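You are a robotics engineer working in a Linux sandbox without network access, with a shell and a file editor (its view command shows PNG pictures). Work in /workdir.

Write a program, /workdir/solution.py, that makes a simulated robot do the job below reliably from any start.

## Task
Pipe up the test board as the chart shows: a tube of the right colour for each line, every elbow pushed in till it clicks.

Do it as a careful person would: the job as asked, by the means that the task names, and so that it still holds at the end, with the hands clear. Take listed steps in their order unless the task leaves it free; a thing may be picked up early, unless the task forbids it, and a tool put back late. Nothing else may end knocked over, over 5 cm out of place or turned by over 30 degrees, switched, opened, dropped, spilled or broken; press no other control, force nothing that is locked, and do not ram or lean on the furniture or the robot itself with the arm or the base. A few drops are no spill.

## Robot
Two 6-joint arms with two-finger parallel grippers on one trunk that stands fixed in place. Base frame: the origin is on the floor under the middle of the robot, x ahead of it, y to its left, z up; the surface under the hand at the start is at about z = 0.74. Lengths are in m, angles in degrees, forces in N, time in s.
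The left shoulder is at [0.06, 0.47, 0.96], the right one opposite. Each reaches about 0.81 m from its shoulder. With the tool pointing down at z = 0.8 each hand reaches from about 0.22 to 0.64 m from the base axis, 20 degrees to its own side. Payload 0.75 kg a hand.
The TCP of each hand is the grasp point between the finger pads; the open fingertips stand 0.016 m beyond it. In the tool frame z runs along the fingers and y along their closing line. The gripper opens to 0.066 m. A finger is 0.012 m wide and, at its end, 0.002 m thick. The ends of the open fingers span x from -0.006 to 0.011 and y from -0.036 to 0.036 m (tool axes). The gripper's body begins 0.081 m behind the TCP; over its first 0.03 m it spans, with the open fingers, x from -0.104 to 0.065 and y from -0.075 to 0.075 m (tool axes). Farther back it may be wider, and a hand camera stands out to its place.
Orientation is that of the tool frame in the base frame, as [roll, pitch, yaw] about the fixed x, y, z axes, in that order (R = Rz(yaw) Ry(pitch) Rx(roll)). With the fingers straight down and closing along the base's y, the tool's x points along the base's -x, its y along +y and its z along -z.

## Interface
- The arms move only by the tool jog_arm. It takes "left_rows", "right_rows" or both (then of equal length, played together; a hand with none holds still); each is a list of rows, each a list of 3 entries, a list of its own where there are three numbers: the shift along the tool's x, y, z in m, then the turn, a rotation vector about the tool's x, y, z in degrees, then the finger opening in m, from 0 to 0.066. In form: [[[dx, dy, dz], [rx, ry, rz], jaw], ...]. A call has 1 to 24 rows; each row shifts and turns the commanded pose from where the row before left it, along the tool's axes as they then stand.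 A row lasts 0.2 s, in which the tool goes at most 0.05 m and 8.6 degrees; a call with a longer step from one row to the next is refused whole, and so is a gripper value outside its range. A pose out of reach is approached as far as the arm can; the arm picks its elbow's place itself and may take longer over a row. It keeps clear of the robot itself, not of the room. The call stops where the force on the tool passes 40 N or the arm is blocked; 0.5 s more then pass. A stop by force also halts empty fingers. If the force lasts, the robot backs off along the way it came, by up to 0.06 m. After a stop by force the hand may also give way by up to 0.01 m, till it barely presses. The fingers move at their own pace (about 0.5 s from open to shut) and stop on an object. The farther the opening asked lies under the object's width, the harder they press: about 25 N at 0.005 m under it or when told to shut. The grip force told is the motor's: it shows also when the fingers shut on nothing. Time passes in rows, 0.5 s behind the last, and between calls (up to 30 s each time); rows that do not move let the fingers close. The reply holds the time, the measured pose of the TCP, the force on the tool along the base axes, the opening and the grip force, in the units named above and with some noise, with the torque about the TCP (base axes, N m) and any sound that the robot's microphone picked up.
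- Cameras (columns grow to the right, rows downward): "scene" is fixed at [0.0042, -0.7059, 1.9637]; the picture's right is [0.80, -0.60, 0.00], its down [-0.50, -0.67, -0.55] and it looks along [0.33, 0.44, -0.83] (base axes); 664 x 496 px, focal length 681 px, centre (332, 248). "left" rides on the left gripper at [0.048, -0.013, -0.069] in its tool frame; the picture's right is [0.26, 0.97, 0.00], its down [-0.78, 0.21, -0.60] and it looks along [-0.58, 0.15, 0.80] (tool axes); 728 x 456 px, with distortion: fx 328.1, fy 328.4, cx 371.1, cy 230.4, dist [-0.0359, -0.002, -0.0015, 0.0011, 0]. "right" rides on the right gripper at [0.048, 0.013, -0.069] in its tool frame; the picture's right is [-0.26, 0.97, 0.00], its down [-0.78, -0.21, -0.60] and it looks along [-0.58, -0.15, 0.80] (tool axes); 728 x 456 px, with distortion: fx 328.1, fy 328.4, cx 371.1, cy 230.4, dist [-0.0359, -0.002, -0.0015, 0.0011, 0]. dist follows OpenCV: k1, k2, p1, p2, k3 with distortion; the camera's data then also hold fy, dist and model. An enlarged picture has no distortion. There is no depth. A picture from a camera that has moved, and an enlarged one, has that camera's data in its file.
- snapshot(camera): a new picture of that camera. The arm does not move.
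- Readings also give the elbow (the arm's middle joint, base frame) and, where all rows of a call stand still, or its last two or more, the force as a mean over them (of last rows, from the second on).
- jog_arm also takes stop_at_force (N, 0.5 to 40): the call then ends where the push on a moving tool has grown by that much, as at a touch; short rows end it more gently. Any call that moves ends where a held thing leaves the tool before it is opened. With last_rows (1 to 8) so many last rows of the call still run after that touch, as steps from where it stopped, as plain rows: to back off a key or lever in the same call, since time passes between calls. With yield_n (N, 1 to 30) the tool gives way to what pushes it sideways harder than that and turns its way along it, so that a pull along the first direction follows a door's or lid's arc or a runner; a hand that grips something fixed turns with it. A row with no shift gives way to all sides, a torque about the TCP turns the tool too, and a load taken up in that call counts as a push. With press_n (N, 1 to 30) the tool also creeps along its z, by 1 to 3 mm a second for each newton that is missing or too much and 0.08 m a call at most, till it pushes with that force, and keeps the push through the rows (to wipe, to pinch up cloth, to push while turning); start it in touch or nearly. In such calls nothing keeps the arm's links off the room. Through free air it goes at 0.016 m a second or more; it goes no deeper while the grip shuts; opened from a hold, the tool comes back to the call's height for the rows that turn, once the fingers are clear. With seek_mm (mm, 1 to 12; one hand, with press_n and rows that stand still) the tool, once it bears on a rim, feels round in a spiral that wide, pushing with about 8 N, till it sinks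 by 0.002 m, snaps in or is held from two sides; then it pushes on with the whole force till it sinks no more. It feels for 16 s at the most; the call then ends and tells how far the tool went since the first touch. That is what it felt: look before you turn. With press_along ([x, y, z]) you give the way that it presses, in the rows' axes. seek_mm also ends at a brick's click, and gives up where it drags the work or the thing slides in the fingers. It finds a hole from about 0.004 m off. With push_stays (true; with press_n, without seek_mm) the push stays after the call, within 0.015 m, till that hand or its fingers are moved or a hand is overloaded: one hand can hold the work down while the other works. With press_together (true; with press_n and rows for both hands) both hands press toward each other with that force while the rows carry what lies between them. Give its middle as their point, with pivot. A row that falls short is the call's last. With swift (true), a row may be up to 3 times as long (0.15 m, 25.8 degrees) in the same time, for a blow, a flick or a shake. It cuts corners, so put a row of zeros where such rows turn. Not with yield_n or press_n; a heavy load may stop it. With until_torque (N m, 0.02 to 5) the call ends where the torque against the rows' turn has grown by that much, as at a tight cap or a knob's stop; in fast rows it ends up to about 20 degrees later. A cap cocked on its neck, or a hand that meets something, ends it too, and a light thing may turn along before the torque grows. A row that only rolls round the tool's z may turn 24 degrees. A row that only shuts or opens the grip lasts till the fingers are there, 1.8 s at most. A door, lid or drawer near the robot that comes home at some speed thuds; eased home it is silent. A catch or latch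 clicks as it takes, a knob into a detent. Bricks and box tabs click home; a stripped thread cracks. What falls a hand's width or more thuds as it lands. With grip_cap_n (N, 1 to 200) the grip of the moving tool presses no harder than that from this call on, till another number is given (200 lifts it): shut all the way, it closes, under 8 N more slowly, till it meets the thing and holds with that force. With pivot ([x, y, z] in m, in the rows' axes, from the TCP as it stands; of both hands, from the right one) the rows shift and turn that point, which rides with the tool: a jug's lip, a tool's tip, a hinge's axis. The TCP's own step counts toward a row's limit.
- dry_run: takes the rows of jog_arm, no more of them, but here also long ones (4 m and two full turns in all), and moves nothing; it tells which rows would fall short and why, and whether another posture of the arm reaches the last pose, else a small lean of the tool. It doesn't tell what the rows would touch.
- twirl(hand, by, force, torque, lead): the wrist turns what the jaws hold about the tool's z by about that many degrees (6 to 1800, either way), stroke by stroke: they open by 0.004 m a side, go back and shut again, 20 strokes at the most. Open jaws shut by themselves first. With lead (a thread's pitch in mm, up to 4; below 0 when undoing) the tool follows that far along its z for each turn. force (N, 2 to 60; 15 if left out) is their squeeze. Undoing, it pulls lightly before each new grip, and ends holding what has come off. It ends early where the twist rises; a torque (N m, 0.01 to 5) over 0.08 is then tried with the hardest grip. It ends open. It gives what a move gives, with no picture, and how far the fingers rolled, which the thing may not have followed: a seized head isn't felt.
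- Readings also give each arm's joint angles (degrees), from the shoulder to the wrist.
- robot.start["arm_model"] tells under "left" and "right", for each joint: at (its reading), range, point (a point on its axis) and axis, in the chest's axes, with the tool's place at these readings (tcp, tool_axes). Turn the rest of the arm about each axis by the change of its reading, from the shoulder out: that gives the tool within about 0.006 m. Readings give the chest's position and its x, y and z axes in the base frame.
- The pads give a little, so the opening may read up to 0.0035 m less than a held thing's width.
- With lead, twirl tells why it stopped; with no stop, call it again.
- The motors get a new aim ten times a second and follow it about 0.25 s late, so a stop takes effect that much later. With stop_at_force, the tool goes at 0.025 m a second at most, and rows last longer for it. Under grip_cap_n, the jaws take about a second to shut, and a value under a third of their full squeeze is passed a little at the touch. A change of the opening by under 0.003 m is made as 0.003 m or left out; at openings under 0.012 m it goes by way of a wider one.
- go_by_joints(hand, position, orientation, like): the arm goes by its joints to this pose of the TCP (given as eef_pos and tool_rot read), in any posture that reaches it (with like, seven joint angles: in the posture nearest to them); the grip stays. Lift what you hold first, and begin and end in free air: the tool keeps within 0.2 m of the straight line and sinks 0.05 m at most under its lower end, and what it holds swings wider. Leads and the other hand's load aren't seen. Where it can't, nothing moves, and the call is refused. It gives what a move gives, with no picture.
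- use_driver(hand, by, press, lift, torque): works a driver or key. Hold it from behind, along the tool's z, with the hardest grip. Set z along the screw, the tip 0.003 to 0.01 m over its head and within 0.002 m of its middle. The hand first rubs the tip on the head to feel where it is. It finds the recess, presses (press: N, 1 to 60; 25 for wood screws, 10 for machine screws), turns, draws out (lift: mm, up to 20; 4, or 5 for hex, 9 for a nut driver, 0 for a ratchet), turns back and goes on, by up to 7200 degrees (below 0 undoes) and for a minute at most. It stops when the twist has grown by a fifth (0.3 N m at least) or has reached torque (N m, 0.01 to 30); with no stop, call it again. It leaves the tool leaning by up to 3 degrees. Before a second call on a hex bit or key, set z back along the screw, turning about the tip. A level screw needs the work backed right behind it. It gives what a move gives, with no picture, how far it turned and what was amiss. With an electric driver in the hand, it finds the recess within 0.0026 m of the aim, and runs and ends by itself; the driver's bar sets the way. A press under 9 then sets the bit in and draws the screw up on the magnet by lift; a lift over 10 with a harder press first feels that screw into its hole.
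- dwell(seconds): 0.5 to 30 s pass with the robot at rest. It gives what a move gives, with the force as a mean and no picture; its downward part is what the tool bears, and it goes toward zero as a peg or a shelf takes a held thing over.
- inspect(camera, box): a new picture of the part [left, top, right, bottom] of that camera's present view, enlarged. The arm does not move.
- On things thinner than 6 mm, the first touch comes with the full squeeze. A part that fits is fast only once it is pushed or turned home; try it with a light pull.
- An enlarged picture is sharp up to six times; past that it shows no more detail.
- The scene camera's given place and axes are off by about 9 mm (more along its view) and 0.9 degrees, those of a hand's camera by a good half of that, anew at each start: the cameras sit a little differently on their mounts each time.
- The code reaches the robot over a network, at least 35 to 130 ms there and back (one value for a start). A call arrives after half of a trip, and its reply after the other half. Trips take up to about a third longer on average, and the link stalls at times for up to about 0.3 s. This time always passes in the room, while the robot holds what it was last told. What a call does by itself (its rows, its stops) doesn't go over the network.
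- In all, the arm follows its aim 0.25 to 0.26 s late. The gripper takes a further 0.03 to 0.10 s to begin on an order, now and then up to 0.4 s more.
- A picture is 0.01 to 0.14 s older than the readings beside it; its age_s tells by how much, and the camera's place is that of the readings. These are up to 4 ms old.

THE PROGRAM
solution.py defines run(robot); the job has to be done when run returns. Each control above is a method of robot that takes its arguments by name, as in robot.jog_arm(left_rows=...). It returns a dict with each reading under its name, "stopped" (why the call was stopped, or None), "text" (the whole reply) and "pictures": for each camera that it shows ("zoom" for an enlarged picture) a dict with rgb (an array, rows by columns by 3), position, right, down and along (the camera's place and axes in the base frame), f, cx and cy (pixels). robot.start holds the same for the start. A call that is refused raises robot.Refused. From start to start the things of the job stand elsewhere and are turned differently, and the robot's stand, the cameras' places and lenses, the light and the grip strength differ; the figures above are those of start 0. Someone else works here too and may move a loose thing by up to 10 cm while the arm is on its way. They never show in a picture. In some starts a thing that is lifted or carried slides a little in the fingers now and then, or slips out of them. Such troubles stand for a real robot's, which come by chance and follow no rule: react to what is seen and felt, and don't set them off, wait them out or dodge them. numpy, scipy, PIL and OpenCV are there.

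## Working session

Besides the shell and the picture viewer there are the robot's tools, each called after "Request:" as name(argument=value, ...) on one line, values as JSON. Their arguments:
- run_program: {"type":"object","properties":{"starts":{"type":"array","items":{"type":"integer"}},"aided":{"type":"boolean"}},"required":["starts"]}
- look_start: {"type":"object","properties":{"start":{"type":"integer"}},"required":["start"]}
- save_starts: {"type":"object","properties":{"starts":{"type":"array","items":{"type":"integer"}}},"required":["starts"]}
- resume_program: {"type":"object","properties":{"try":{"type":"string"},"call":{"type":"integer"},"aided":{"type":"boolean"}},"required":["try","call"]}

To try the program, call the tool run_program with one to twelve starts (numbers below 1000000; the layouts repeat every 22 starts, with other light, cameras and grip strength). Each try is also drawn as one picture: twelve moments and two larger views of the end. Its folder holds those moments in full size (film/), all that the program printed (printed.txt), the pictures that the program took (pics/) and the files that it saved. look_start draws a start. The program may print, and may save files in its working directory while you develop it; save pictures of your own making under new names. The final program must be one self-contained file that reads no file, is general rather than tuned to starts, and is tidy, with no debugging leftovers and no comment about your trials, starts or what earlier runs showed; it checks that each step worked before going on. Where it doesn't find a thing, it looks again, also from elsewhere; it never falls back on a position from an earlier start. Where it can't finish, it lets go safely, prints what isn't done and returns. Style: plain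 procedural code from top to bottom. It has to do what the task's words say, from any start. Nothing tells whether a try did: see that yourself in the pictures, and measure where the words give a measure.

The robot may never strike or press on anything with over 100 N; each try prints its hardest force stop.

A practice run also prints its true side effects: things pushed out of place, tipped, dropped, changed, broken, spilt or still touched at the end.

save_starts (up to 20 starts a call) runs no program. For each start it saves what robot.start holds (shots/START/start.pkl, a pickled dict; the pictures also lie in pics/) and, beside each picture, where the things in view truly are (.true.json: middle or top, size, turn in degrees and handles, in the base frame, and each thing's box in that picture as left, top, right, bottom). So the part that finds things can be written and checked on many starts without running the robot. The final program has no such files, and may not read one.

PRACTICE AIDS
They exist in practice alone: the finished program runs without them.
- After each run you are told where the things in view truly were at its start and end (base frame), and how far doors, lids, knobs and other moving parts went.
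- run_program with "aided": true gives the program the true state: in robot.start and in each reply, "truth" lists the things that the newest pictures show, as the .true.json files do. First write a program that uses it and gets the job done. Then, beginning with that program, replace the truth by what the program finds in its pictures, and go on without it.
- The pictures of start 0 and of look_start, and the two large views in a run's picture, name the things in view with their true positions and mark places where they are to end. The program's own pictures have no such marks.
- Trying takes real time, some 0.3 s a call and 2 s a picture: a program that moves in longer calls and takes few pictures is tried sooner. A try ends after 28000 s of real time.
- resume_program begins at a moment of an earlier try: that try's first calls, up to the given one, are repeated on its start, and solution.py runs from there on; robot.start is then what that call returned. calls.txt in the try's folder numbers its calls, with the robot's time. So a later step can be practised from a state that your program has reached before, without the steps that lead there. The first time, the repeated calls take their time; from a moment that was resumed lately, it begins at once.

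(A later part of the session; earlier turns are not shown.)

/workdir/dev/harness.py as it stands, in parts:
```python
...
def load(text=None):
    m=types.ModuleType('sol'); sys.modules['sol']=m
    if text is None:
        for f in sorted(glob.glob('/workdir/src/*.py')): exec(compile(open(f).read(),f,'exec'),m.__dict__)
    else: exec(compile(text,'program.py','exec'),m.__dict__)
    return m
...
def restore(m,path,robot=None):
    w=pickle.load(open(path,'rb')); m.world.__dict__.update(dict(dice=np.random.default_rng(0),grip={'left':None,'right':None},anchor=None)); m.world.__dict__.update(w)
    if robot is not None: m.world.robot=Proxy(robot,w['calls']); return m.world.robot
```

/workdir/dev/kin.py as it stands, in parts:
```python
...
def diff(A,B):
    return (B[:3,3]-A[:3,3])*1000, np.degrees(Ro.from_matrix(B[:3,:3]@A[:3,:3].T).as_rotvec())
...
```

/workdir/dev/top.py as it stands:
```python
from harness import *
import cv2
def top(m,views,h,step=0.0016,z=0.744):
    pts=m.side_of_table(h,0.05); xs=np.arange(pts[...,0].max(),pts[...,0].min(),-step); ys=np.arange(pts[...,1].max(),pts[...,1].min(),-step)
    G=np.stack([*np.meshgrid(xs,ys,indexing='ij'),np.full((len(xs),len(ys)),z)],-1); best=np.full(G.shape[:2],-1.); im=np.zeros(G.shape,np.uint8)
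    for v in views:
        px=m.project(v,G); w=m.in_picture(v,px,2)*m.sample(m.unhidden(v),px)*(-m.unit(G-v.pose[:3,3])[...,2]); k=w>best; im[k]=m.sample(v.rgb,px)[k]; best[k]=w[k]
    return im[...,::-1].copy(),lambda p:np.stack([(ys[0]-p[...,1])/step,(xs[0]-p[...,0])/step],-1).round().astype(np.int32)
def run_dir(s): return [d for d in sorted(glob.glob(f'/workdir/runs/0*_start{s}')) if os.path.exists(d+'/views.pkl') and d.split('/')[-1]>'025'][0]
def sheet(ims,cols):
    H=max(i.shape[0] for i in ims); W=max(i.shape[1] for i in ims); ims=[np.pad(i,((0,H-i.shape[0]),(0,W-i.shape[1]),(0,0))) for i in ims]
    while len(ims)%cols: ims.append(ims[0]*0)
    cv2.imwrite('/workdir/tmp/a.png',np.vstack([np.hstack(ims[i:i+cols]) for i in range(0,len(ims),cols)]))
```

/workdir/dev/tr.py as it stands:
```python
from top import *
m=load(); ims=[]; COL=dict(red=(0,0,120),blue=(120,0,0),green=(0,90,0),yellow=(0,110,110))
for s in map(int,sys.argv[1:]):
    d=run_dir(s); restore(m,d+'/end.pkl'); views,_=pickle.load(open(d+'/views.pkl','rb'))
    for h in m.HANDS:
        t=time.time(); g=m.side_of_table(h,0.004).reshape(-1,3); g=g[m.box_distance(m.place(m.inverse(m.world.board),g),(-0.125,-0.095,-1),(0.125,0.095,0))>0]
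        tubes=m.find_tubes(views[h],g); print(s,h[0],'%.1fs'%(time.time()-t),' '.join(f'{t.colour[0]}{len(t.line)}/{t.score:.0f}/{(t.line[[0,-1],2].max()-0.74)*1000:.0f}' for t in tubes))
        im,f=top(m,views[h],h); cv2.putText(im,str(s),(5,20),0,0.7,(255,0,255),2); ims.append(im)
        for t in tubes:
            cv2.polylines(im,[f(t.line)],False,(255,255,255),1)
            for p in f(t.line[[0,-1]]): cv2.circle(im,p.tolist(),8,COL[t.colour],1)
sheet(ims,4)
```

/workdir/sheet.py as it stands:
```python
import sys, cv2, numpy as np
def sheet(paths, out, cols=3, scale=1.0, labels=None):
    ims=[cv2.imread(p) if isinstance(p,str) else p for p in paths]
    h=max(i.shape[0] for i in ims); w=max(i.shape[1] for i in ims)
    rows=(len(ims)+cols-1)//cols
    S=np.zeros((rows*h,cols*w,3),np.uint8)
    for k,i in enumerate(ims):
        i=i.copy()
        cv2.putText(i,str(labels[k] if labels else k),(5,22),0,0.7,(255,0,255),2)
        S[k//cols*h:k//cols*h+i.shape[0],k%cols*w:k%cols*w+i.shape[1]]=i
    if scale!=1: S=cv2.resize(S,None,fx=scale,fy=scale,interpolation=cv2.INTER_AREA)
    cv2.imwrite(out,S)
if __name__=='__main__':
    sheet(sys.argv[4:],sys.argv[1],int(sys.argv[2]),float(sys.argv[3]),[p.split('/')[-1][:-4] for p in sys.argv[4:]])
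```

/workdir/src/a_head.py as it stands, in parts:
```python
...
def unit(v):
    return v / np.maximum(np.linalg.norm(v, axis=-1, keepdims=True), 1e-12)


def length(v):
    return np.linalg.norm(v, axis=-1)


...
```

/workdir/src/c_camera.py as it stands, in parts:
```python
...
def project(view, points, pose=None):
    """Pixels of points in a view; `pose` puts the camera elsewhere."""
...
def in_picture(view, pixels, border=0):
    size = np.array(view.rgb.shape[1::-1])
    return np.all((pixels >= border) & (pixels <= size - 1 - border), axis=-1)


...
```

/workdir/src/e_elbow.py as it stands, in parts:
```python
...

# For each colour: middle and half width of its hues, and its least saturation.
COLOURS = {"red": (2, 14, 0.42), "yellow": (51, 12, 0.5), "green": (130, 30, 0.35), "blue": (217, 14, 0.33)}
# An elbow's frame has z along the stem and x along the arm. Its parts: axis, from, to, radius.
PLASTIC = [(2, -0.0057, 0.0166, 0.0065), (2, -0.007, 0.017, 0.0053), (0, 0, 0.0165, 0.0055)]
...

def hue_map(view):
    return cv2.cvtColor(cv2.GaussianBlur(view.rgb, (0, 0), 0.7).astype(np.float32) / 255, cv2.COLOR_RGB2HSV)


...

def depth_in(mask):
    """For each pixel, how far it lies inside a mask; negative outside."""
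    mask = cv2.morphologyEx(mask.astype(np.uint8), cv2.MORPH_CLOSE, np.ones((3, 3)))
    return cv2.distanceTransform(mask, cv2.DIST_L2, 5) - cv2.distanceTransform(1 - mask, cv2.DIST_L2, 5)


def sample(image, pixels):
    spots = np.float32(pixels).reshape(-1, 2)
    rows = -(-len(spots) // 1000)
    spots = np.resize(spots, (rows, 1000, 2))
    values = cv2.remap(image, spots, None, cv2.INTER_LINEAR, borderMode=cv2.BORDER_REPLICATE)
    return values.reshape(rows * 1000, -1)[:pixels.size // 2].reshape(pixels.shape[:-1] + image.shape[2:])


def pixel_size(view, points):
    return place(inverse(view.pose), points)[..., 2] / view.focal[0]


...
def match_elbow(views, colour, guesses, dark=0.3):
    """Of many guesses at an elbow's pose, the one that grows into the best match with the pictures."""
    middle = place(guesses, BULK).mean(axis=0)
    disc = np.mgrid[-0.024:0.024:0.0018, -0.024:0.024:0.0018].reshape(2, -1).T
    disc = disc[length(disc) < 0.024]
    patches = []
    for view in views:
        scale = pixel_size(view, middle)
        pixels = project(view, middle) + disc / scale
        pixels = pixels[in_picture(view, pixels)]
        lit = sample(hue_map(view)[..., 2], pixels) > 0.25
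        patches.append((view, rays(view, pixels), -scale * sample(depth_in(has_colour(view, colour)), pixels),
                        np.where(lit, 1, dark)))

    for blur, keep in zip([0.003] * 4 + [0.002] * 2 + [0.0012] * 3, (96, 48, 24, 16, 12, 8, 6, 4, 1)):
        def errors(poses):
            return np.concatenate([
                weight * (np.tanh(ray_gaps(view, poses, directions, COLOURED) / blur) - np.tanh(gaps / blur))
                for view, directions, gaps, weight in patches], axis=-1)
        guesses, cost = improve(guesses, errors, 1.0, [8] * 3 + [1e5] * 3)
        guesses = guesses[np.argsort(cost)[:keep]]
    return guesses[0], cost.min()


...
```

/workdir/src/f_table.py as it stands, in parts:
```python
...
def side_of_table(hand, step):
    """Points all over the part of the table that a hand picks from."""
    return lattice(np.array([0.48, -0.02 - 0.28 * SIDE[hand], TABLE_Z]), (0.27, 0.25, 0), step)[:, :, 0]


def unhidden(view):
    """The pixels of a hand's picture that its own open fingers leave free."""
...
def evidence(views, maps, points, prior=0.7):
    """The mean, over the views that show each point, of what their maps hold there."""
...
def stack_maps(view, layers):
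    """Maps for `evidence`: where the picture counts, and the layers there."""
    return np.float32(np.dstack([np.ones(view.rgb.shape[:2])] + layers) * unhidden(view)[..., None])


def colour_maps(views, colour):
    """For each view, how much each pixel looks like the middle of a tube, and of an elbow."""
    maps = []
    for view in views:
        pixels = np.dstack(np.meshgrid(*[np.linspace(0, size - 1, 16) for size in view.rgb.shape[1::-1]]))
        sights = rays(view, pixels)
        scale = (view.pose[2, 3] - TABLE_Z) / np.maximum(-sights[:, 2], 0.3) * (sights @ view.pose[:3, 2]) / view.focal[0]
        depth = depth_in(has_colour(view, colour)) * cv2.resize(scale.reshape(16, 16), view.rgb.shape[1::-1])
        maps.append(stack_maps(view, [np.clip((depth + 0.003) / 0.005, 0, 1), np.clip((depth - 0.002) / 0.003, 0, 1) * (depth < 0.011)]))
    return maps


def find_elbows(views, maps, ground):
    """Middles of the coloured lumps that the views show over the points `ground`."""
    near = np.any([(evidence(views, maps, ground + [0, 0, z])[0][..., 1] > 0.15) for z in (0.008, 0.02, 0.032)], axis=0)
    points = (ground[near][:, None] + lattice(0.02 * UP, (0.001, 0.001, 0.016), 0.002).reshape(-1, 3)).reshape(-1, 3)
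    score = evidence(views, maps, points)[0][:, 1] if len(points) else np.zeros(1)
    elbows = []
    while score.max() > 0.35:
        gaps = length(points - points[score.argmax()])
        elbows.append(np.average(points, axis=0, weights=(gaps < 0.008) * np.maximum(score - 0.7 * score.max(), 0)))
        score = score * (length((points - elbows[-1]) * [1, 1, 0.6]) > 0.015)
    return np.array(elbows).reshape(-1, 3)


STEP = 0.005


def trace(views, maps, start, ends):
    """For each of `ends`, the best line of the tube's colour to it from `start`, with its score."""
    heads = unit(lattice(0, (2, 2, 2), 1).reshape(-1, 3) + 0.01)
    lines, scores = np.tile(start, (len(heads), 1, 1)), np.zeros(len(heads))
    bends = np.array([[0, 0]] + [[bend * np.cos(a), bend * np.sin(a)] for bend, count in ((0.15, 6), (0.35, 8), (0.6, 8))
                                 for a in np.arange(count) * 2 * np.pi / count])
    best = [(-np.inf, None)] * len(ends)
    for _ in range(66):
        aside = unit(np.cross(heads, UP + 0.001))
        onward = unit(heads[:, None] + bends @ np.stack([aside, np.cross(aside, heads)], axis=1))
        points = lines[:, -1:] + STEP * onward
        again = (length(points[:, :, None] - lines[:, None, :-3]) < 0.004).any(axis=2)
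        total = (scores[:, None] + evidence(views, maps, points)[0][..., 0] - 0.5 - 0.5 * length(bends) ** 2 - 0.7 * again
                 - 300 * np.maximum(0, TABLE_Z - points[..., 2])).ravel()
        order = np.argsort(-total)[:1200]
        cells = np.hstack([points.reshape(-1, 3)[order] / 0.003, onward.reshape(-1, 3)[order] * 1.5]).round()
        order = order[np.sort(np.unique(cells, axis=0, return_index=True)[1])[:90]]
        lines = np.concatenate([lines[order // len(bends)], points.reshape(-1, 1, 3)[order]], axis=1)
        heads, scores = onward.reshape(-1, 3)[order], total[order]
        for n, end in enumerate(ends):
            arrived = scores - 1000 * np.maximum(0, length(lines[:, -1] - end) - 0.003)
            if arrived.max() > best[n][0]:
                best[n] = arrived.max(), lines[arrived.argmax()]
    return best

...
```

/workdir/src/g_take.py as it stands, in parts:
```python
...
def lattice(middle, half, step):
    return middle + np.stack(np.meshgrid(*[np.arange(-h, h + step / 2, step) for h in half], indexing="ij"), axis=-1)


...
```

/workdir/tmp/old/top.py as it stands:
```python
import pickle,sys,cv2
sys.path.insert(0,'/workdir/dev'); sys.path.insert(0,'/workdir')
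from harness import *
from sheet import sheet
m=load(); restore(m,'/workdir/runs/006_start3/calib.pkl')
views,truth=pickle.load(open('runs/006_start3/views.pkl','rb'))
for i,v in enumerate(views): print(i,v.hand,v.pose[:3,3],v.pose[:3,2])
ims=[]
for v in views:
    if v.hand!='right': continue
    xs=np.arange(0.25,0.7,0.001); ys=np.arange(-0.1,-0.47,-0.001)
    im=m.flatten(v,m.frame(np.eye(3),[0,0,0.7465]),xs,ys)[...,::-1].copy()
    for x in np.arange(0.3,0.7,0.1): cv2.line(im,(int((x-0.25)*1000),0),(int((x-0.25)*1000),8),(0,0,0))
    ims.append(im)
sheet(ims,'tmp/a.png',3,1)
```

View /workdir/tmp/a.png

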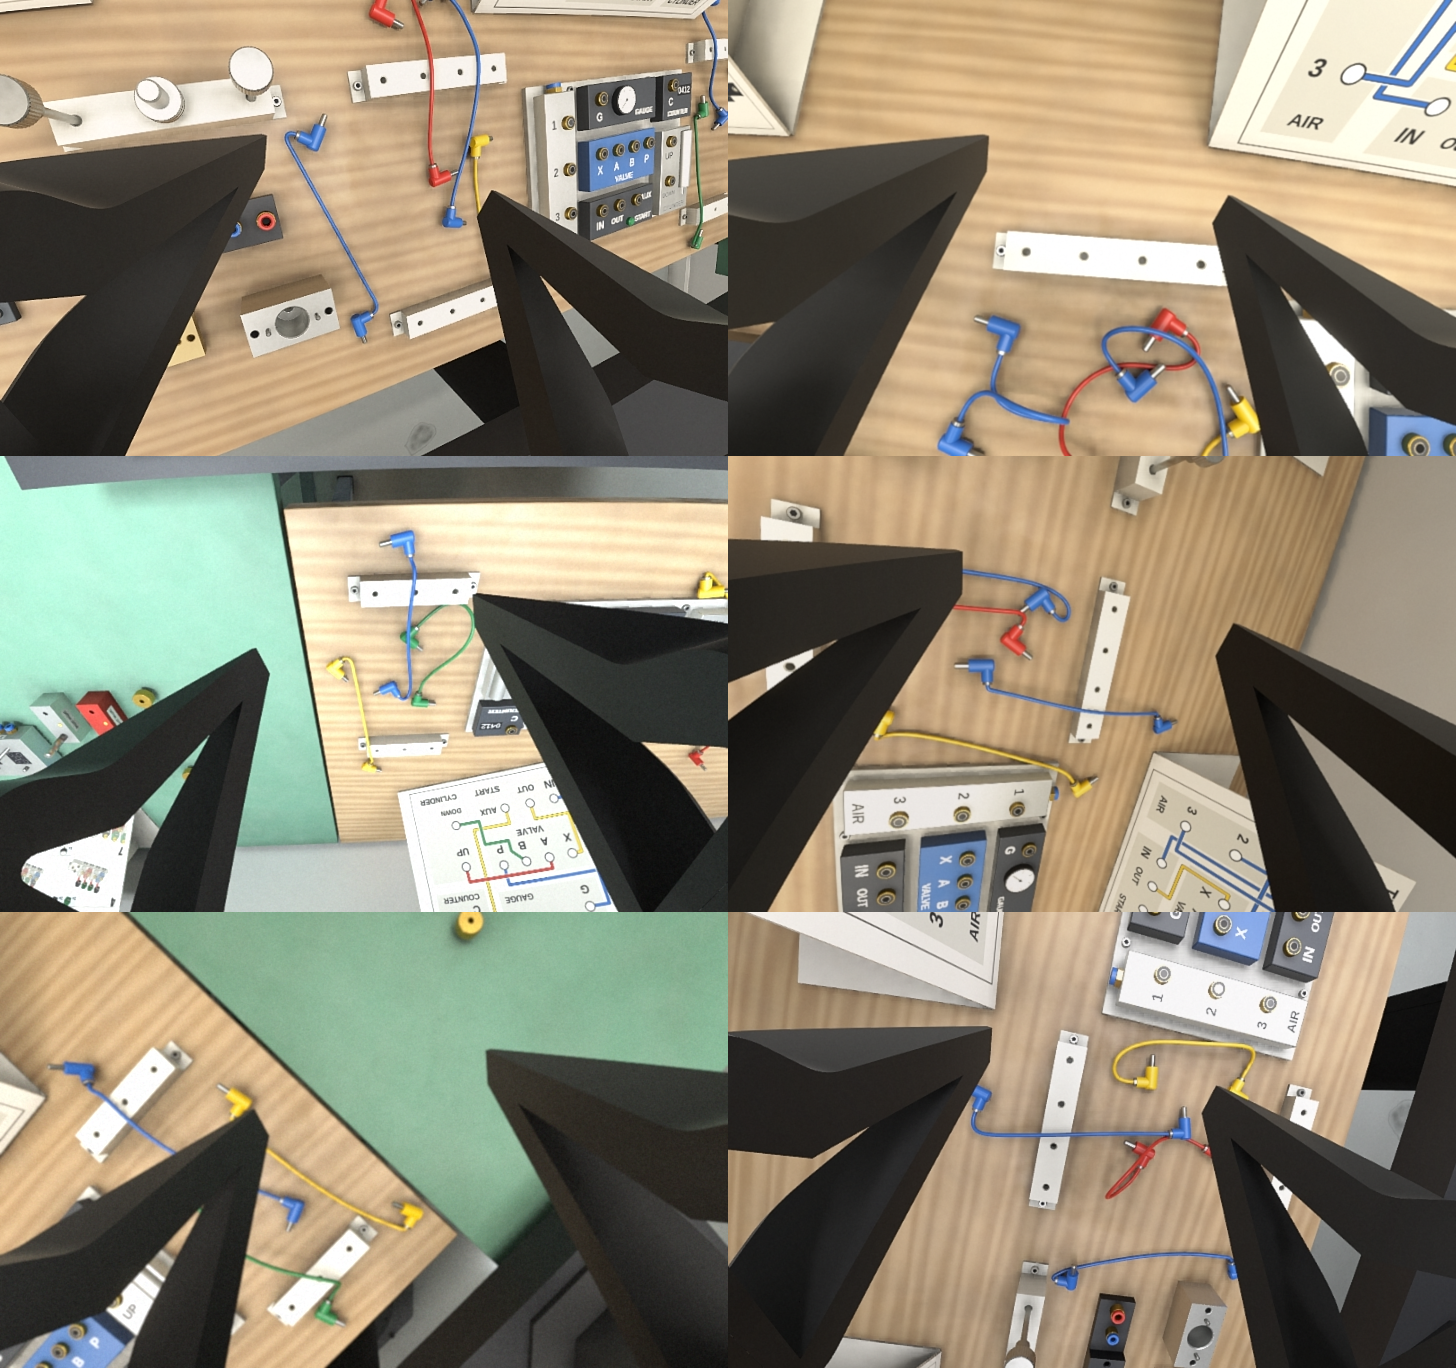

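```bash
cd /workdir && cat > tmp/t.py <<'EOF'
from top import *
m=load(); im=np.full((900,900,3),255,np.uint8); COL=dict(red=(0,0,255),blue=(255,0,0),green=(0,160,0),yellow=(0,200,255))
def ch(p):
    p=np.float32(p); b=p.max(-1)+10
    return np.stack([(p[...,1]-0.59*p[...,0]-0.41*p[...,2])/b,((p[...,0]+p[...,1])/2-p[...,2])/b],-1)
def put(c,col):
    k=np.clip((c*[500,-500]+450).astype(int),0,899); im[k[:,1],k[:,0]]=col
bg=[];fg=[]
for s in range(11):
    d=run_dir(s); restore(m,d+'/end.pkl'); views,truth=pickle.load(open(d+'/views.pkl','rb'))
    if s==0: print(truth if not isinstance(truth,dict) else {k:(v if not isinstance(v,list) else v[:3]) for k,v in truth.items()})
    break
EOF
dev/py tmp/t.py | cut -c1-1500
```

```text
[{'name': 'blue air tube', 'centre': [0.59, 0.162, 0.755], 'corners': [[0.479, 0.194, 0.75], [0.696, 0.162, 0.749], [0.7, 0.165, 0.749], [0.479, 0.194, 0.75]], 'top_z': 0.763}, {'name': 'blue elbow', 'centre': [0.464, 0.187, 0.747], 'size': [0.013, 0.026, 0.037], 'yaw': -103.0, 'tilt': 74, 'foot_top_z': [0.736, 0.759]}, {'name': 'blue elbow', 'centre': [0.702, 0.181, 0.747], 'size': [0.013, 0.026, 0.037], 'yaw': 42.0, 'tilt': 90, 'foot_top_z': [0.739, 0.755]}, {'name': 'blue air tube', 'centre': [0.623, -0.318, 0.755], 'corners': [[0.527, -0.369, 0.746], [0.527, -0.369, 0.746], [0.704, -0.326, 0.75], [0.696, -0.293, 0.754]], 'top_z': 0.767}, {'name': 'blue elbow', 'centre': [0.51, -0.368, 0.746], 'size': [0.013, 0.026, 0.037], 'yaw': -91.0, 'tilt': 74, 'foot_top_z': [0.732, 0.76]}, {'name': 'blue elbow', 'centre': [0.713, -0.34, 0.748], 'size': [0.013, 0.026, 0.037], 'yaw': -103.0, 'tilt': 90, 'foot_top_z': [0.739, 0.756]}, {'name': 'blue air tube', 'centre': [0.485, 0.333, 0.743], 'corners': [[0.378, 0.313, 0.745], [0.382, 0.305, 0.745], [0.588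, 0.357, 0.747], [0.588, 0.361, 0.745]], 'top_z': 0.747}, {'name': 'blue elbow', 'centre': [0.365, 0.323, 0.746], 'size': [0.013, 0.026, 0.037], 'yaw': -82.0, 'tilt': 90, 'foot_top_z': [0.739, 0.753]}, {'name': 'blue elbow', 'centre': [0.588, 0.337, 0.747], 'size': [0.013, 0.026, 0.037], 'yaw': -123.0, 'tilt': 90, 'foot_top_z': [0.74, 0.754]}, {'name': 'yellow air tube', 'centre': [0.415, 0.147, 0.751], 'corners': [[0.326, 0.135, 0.757
```

```bash
cd /workdir && cat > tmp/t.py <<'EOF'
from top import *
m=load(); im=np.full((900,900,3),255,np.uint8); COL=dict(red=(0,0,255),blue=(255,0,0),green=(0,160,0),yellow=(0,200,255))
def ch(p):
    p=np.float32(p); b=p.max(-1)+10
    return np.stack([(p[...,1]-0.59*p[...,0]-0.41*p[...,2])/b,((p[...,0]+p[...,1])/2-p[...,2])/b],-1)
def put(c,col):
    k=np.clip((c*[500,-500]+450).astype(int),0,899); im[k[:,1],k[:,0]]=col
bg=[];fg=[]; rng=np.random.default_rng(0)
for s in range(11):
    d=run_dir(s); restore(m,d+'/end.pkl'); views,truth=pickle.load(open(d+'/views.pkl','rb'))
    for h in m.HANDS:
        for v in views[h]:
            u=m.unhidden(v); rgb=cv2.GaussianBlur(v.rgb,(0,0),0.7)
            g=m.side_of_table(h,0.02).reshape(-1,3)+rng.normal(0,[0.01,0.01,0],(1,3)); px=m.project(v,g); k=m.in_picture(v,px)&(m.sample(u,px)>0)
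            if k.any(): bg.append(m.sample(rgb,px[k]))
            for t in truth:
                if t['name'].endswith('elbow'):
                    px=m.project(v,np.array(t['centre'])+rng.normal(0,0.002,(30,3))); k=m.in_picture(v,px)&(m.sample(u,px)>0)
                    if k.any(): fg.append((t['name'].split()[0],m.sample(rgb,px[k])))
for c,p in fg: put(ch(p),COL[c])
b=np.vstack(bg); put(ch(b[b.max(1)>60]),(90,90,90))
for a in np.arange(-0.8,0.81,0.2):
    k=int(450+500*a); cv2.line(im,(k,0),(k,899),(220,220,220),1); cv2.line(im,(0,k),(899,k),(220,220,220),1); cv2.putText(im,'%.1f'%a,(k,890),0,0.4,(0,0,0)); cv2.putText(im,'%.1f'%-a,(0,k),0,0.4,(0,0,0))
cv2.imwrite('tmp/a.png',im)
EOF
dev/py tmp/t.py | cut -c1-1500
```

```text
(no output)
```

View /workdir/tmp/a.png

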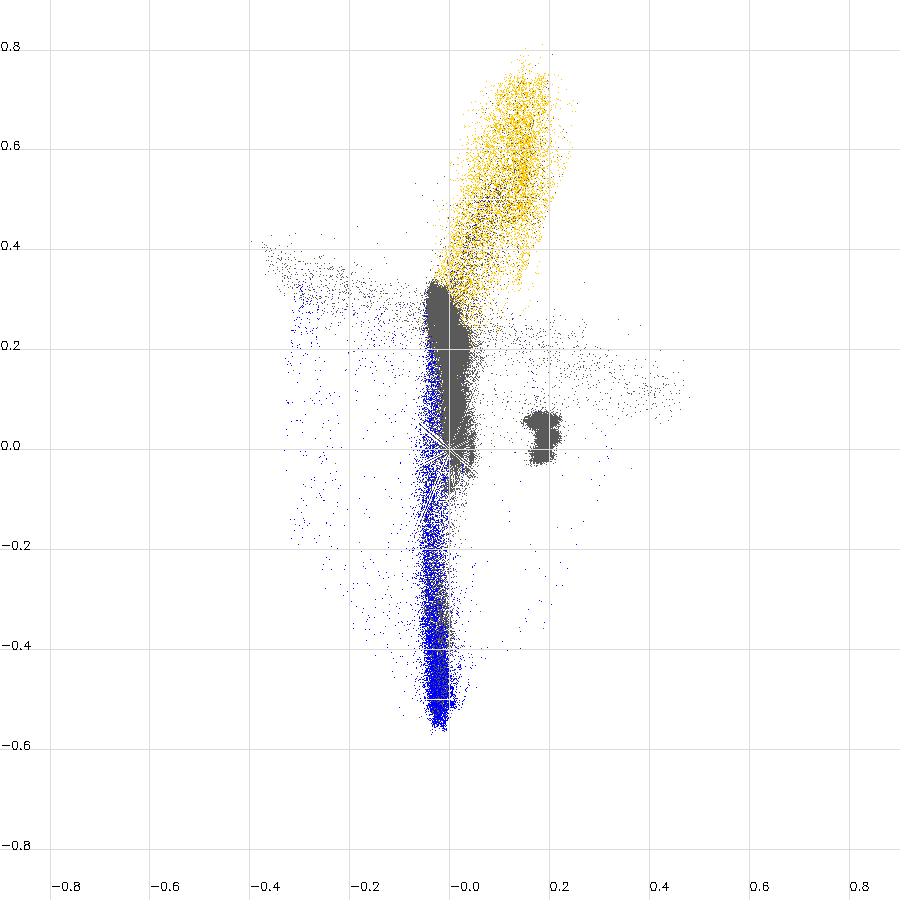

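```bash
cd /workdir && python3 - <<'EOF'
import re
s=open('src/e_elbow.py').read()
a=s.index('# For each colour: middle'); b=s.index("# An elbow's frame has z")
s=s[:a]+'''# A pixel's tint is its greenness and its yellowness. For each colour, the straight borders in that
# plane: weights of the two and an offset, scaled to give about 1 on the pure colour.
COLOURS = {"red": [(-4.6, 0, -0.15)], "yellow": [(5.2, 2.3, -0.62), (-7, 7, -0.3)],
           "green": [(3.4, 0, -0.33), (5, -5, 0.5)], "blue": [(0, -2.6, 0)]}
'''+s[b:]
a=s.index('def hue_map'); b=s.index('def depth_in')
s=s[:a]+'''def softened(view):
    return cv2.GaussianBlur(view.rgb.astype(np.float32), (0, 0), 0.7)


def colour_strength(view, colour):
    red, green, blue = cv2.split(softened(view))
    bright = np.maximum(np.maximum(np.maximum(red, green), blue) + 20, 80)
    greenness, yellowness = (green - 0.59 * red - 0.41 * blue) / bright, (0.5 * (red + green) - blue) / bright
    return np.min([a * greenness + b * yellowness + c for a, b, c in COLOURS[colour]], axis=0)


def has_colour(view, colour):
    return colour_strength(view, colour) > 0.5


'''+s[b:]
s=s.replace("lit = sample(hue_map(view)[..., 2], pixels) > 0.25","lit = sample(softened(view), pixels).max(axis=-1) > 64")
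open('src/e_elbow.py','w').write(s)
EOF
cat > tmp/t.py <<'EOF'
from top import *
m=load(); ims=[]
for s,h,k in ((0,'left',2),(1,'left',3),(2,'right',4),(4,'left',5),(6,'right',1),(5,'left',7)):
    d=run_dir(s); restore(m,d+'/end.pkl'); views,_=pickle.load(open(d+'/views.pkl','rb'))
    v=views[h][k]; im=np.zeros(v.rgb.shape,np.float32)
    for c,col in dict(red=(0,0,255),blue=(255,80,0),green=(0,255,0),yellow=(0,255,255)).items():
        st=m.colour_strength(v,c); st=st-np.maximum(cv2.morphologyEx(st,cv2.MORPH_OPEN,np.ones((27,27))),-0.1)
        im+=np.clip(st/0.7,0,1)[...,None]*np.float32(col)
    ims.append(np.uint8(np.clip(im,0,255)))
sheet(ims,2)
EOF
dev/py tmp/t.py
```

```text
(no output)
```

View /workdir/tmp/a.png

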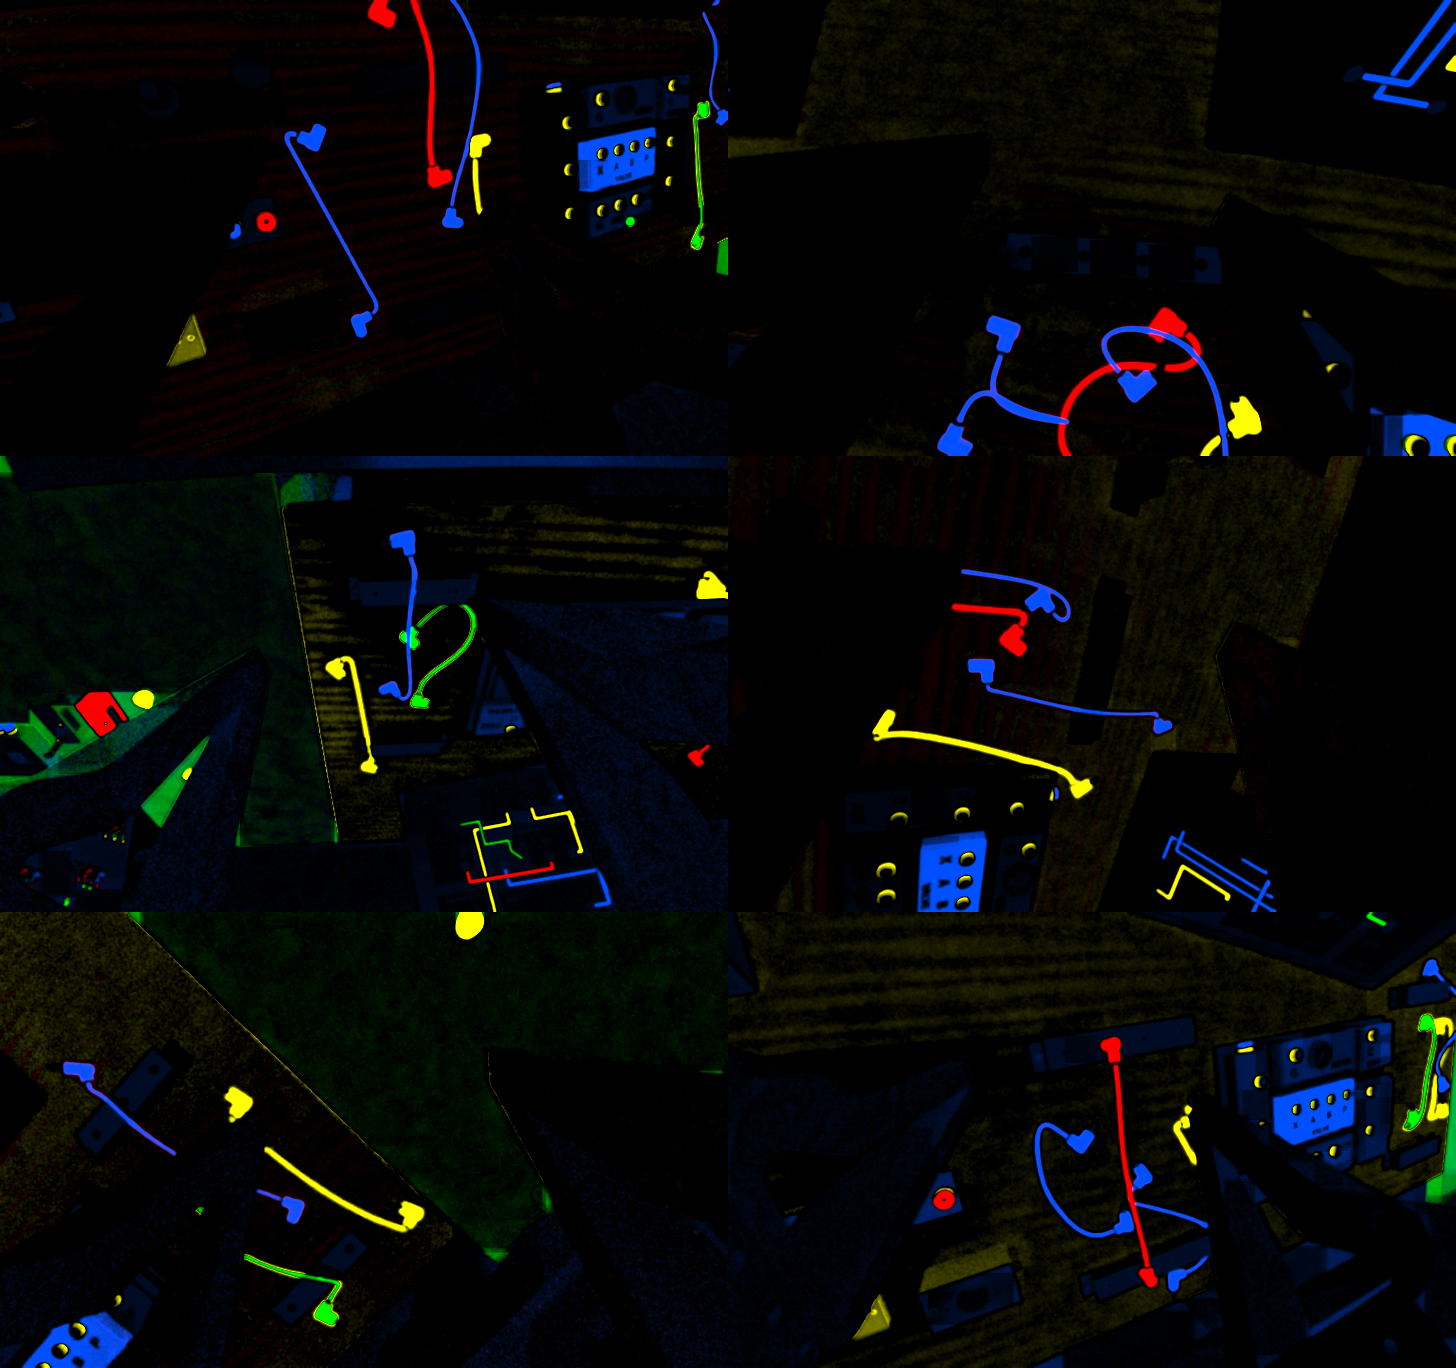

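```bash
cd /workdir && python3 - <<'EOF'
s=open('src/f_table.py').read()
s=s.replace("""        depth = depth_in(has_colour(view, colour)) * cv2.resize(scale.reshape(16, 16), view.rgb.shape[1::-1])
        maps.append(stack_maps(view, [np.clip((depth + 0.003) / 0.005, 0, 1), np.clip((depth - 0.002) / 0.003, 0, 1) * (depth < 0.011)]))
""","""        strength = colour_strength(view, colour)
        strength -= np.maximum(cv2.morphologyEx(strength, cv2.MORPH_OPEN, np.ones((41, 41))), -0.1)
        depth = depth_in(strength > 0.42) * cv2.resize(scale.reshape(16, 16), view.rgb.shape[1::-1])
        maps.append(stack_maps(view, [cv2.GaussianBlur(np.clip((depth + 0.003) / 0.005, 0, 1), (0, 0), 0.7),
                                      np.clip((depth - 0.0028) / 0.003, 0, 1) * (depth < 0.012)]))
""")
open('src/f_table.py','w').write(s)
s=open('dev/tr.py').read()
s=s.replace("(-0.125,-0.095,-1),(0.125,0.095,0)","(-0.125,-0.115,-1),(0.125,0.095,0)")
open('dev/tr.py','w').write(s)
EOF
dev/py dev/tr.py 0 1 2 3 4 5
```

```text
0 l 10.2s r66/22/28 r62/20/33 r53/18/8 r1/0/25 y61/20/28 y64/18/24 y1/0/10 y1/0/21 b63/18/34 b59/16/32 b54/12/13 b1/0/7 b1/0/25
0 r 7.6s y67/24/30 y65/23/36 y58/21/33 y1/0/9 y1/0/4 g1/0/8 g1/0/8 b67/19/10 b1/0/6 b1/0/24
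1 l 9.6s r56/15/6 r1/0/7 r1/0/26 r1/0/23 r1/0/10 y64/16/23 y55/13/11 y1/0/23 b67/17/32 b59/17/28 b65/16/28 b1/0/8 b1/0/8
1 r 5.1s y65/20/23 y53/18/7 g56/14/7 b60/12/7 b1/0/30
2 l 9.3s r59/20/26 r65/19/25 r1/0/22 y64/19/7 y1/0/12 y1/0/32 b59/17/25 b58/15/19 b66/15/27 b1/0/6 b1/0/6 b1/0/23 b1/0/32
2 r 5.5s y63/19/26 y67/18/21 y1/0/32 g57/9/11 b67/14/26 b67/11/28
3 l 10.4s r67/20/8 r66/20/32 r1/0/9 r1/0/27 r1/0/7 y67/20/21 y56/18/31 y1/0/7 y1/0/13 b60/14/24 b58/14/26 b1/0/8 b1/0/9 b1/0/28 b1/0/31
3 r 6.6s y66/22/23 y67/21/23 y1/0/7 g55/12/7 b62/16/24 b61/15/31 b1/0/7
4 l 9.5s r67/22/15 r67/21/7 r67/8/29 r1/0/27 y67/22/24 y67/22/7 y57/20/23 b57/13/8 b1/0/8 b1/0/9 b1/0/28 b1/0/9 b1/0/28
4 r 7.2s y64/21/31 y67/21/8 y13/4/26 y1/0/6 g57/7/8 g1/0/25 b67/15/23 b1/0/8 b1/0/25
5 l 9.3s r55/13/32 r1/0/24 r1/0/10 y67/12/32 y60/12/7 y45/9/6 y1/0/14 b58/10/26 b64/9/24 b58/6/18 b1/0/5 b1/0/25 b1/0/4
5 r 6.4s y62/15/29 y67/13/25 y1/0/10 g61/13/26 g1/0/8 b63/17/25 b1/0/11 b1/0/11
```

View /workdir/tmp/a.png

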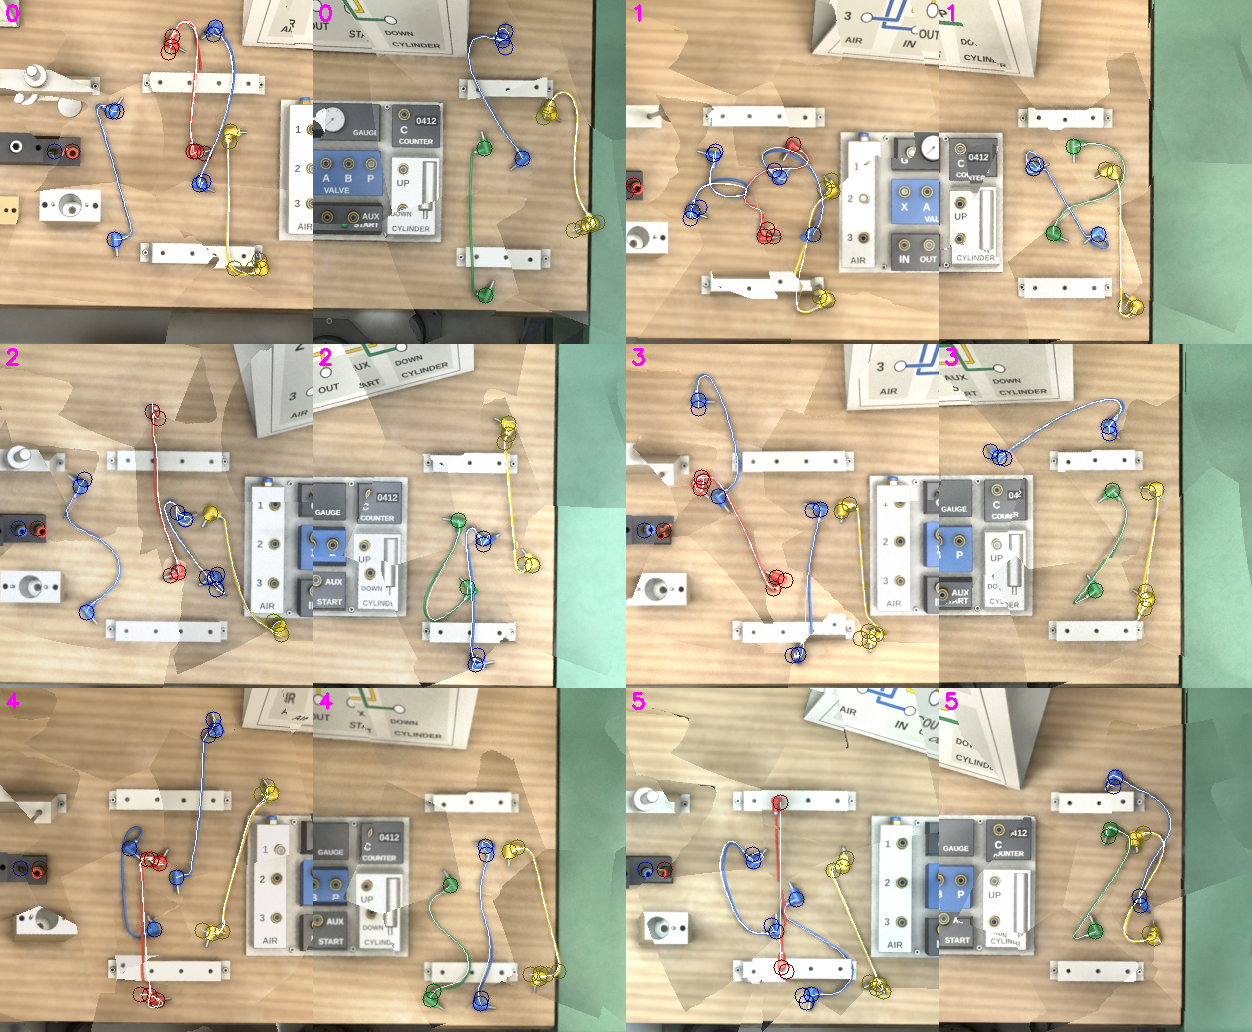

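```bash
cd /workdir && python3 - <<'EOF'
s=open('src/e_elbow.py').read()
s=s.replace("""def has_colour(view, colour):
    return colour_strength(view, colour) > 0.5
""","""def stands_out(strength, least):
    \"\"\"Where a colour is strong, up to the middle of its blurred edges.\"\"\"
    window = np.ones((7, 7))
    return strength > np.clip((cv2.dilate(strength, window) + cv2.erode(strength, window)) / 2, least, 0.7)


def has_colour(view, colour):
    return stands_out(colour_strength(view, colour), 0.48)
""")
open('src/e_elbow.py','w').write(s)
s=open('src/f_table.py').read()
s=s.replace("depth_in(strength > 0.42)","depth_in(stands_out(strength, 0.3))")
a=s.index('def find_elbows')
s=s[:a]+'''def find_elbows(views, maps, ground):
    """Middles of the coloured lumps that the views show over the points `ground`."""
    near = np.any([(evidence(views, maps, ground + [0, 0, z])[0][..., 1] > 0.15) for z in (0.008, 0.02, 0.032)], axis=0)
    points = (ground[near][:, None] + lattice(0.022 * UP, (0.001, 0.001, 0.018), 0.002).reshape(-1, 3)).reshape(-1, 3)
    elbows, maps = [], [image.copy() for image in maps]
    while len(points):
        score = evidence(views, maps, points)[0][:, 1]
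        if score.max() < 0.3:
            break
        gaps = length(points - points[score.argmax()])
        elbows.append(np.average(points, axis=0, weights=(gaps < 0.01) * np.maximum(score - 0.6 * score.max(), 0)))
        for view, image in zip(views, maps):
            cv2.circle(image, project(view, elbows[-1]).astype(int).tolist(),
                       int(0.016 / max(pixel_size(view, elbows[-1]), 1e-4)), (0.5, 0, 0), -1)
        points = points[score > 0.25]
    return np.array(elbows).reshape(-1, 3)


STEP, STUB = 0.005, 0.02


def trace(views, maps, start, ends):
    """For each of `ends`, the best line of the tube's colour to it from `start`, with its score."""
    heads = unit(lattice(0, (4, 4, 4), 1).reshape(-1, 3) + 0.01)
    lines, scores = (start + STUB * heads)[:, None], np.zeros(len(heads))
    bends = np.array([[0, 0]] + [[bend * np.cos(a), bend * np.sin(a)] for bend, count in ((0.15, 6), (0.35, 8), (0.6, 8))
                                 for a in np.arange(count) * 2 * np.pi / count])
    best = [(-np.inf, None)] * len(ends)
    for count in range(56):
        aside = unit(np.cross(heads, UP + 0.001))
        onward = unit(heads[:, None] + bends @ np.stack([aside, np.cross(aside, heads)], axis=1))
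        points = lines[:, -1:] + STEP * onward
        again = (length(points[:, :, None] - lines[:, None, :-3]) < 0.004).any(axis=2)
        total = (scores[:, None] + evidence(views, maps, points)[0] @ [1, -0.5] - 0.7 - 0.5 * length(bends) ** 2 - 0.7 * again
                 - 300 * np.maximum(0, TABLE_Z - points[..., 2])).ravel()
        order = np.argsort(-total)[:1500]
        cells = np.hstack([points.reshape(-1, 3)[order] / 0.003, onward.reshape(-1, 3)[order] * 1.5]).round()
        order = order[np.sort(np.unique(cells, axis=0, return_index=True)[1])[:120]]
        lines = np.concatenate([lines[order // len(bends)], points.reshape(-1, 1, 3)[order]], axis=1)
        heads, scores = onward.reshape(-1, 3)[order], total[order]
        for n, end in enumerate(ends):
            arrived = scores - 1000 * np.maximum(0, length(lines[:, -1] + STUB * heads - end) - 0.007)
            if count > 30 and arrived.max() > best[n][0]:
                best[n] = arrived.max(), np.vstack([start, lines[arrived.argmax()], end])
    return best


def find_tubes(views, ground):
    """The loose tubes that the views show: colour, and middle line from elbow to elbow."""
    tubes = []
    for colour in COLOURS:
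        maps = colour_maps(views, colour)
        elbows = find_elbows(views, maps, ground)
        found = [(score, a, b, line) for a in range(len(elbows))
                 for b, (score, line) in enumerate(trace(views, maps, elbows[a], elbows)) if a != b and score > -14]
        used = set()
        for score, a, b, line in sorted(found, key=lambda entry: -entry[0]):
            if not used & {a, b}:
                used |= {a, b}
                tubes.append(Record(colour=colour, line=line, score=score))
        tubes += [Record(colour=colour, line=elbow[None], score=0) for n, elbow in enumerate(elbows) if n not in used]
    return tubes
'''
open('src/f_table.py','w').write(s)
s=open('dev/tr.py').read()
s=s.replace("{len(t.line)}","{m.length(np.diff(t.line,axis=0)).sum()*1000:.0f}")
open('dev/tr.py','w').write(s)
EOF
dev/py dev/tr.py 0 1 2 3 4 5
```

```text
0 l 6.3s r269/5/9 r0/0/24 y271/5/10 y206/-13/15 b268/5/9 b240/4/8 b0/0/25
0 r 3.7s y271/7/10 g261/5/9 b268/6/10
1 l 4.6s r263/1/8 r0/0/26 y268/1/10 b268/5/24 b267/5/8
1 r 3.4s y237/4/7 g269/5/8 b216/-1/8
2 l 5.8s r268/6/7 r0/0/22 y234/4/12 b267/5/8 b194/2/7 b0/0/22
2 r 3.9s y239/3/13 g264/0/9 b267/2/11
3 l 5.9s r227/5/8 r0/0/26 y226/4/9 b259/5/9 b269/4/11 b0/0/27
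3 r 3.6s y270/4/7 g267/2/7 b268/5/8
4 l 5.2s r264/5/8 r0/0/27 y247/5/9 b262/3/9 b272/2/9 b0/0/28
4 r 4.4s y274/6/10 y0/0/5 g262/3/8 b270/6/9
5 l 6.2s r268/1/32 r0/0/23 y208/-3/8 b267/-1/7 b266/-6/7 b0/0/24 b0/0/33 b0/0/14
5 r 4.4s y273/-0/10 g271/3/9 g0/0/9 b269/5/17
```

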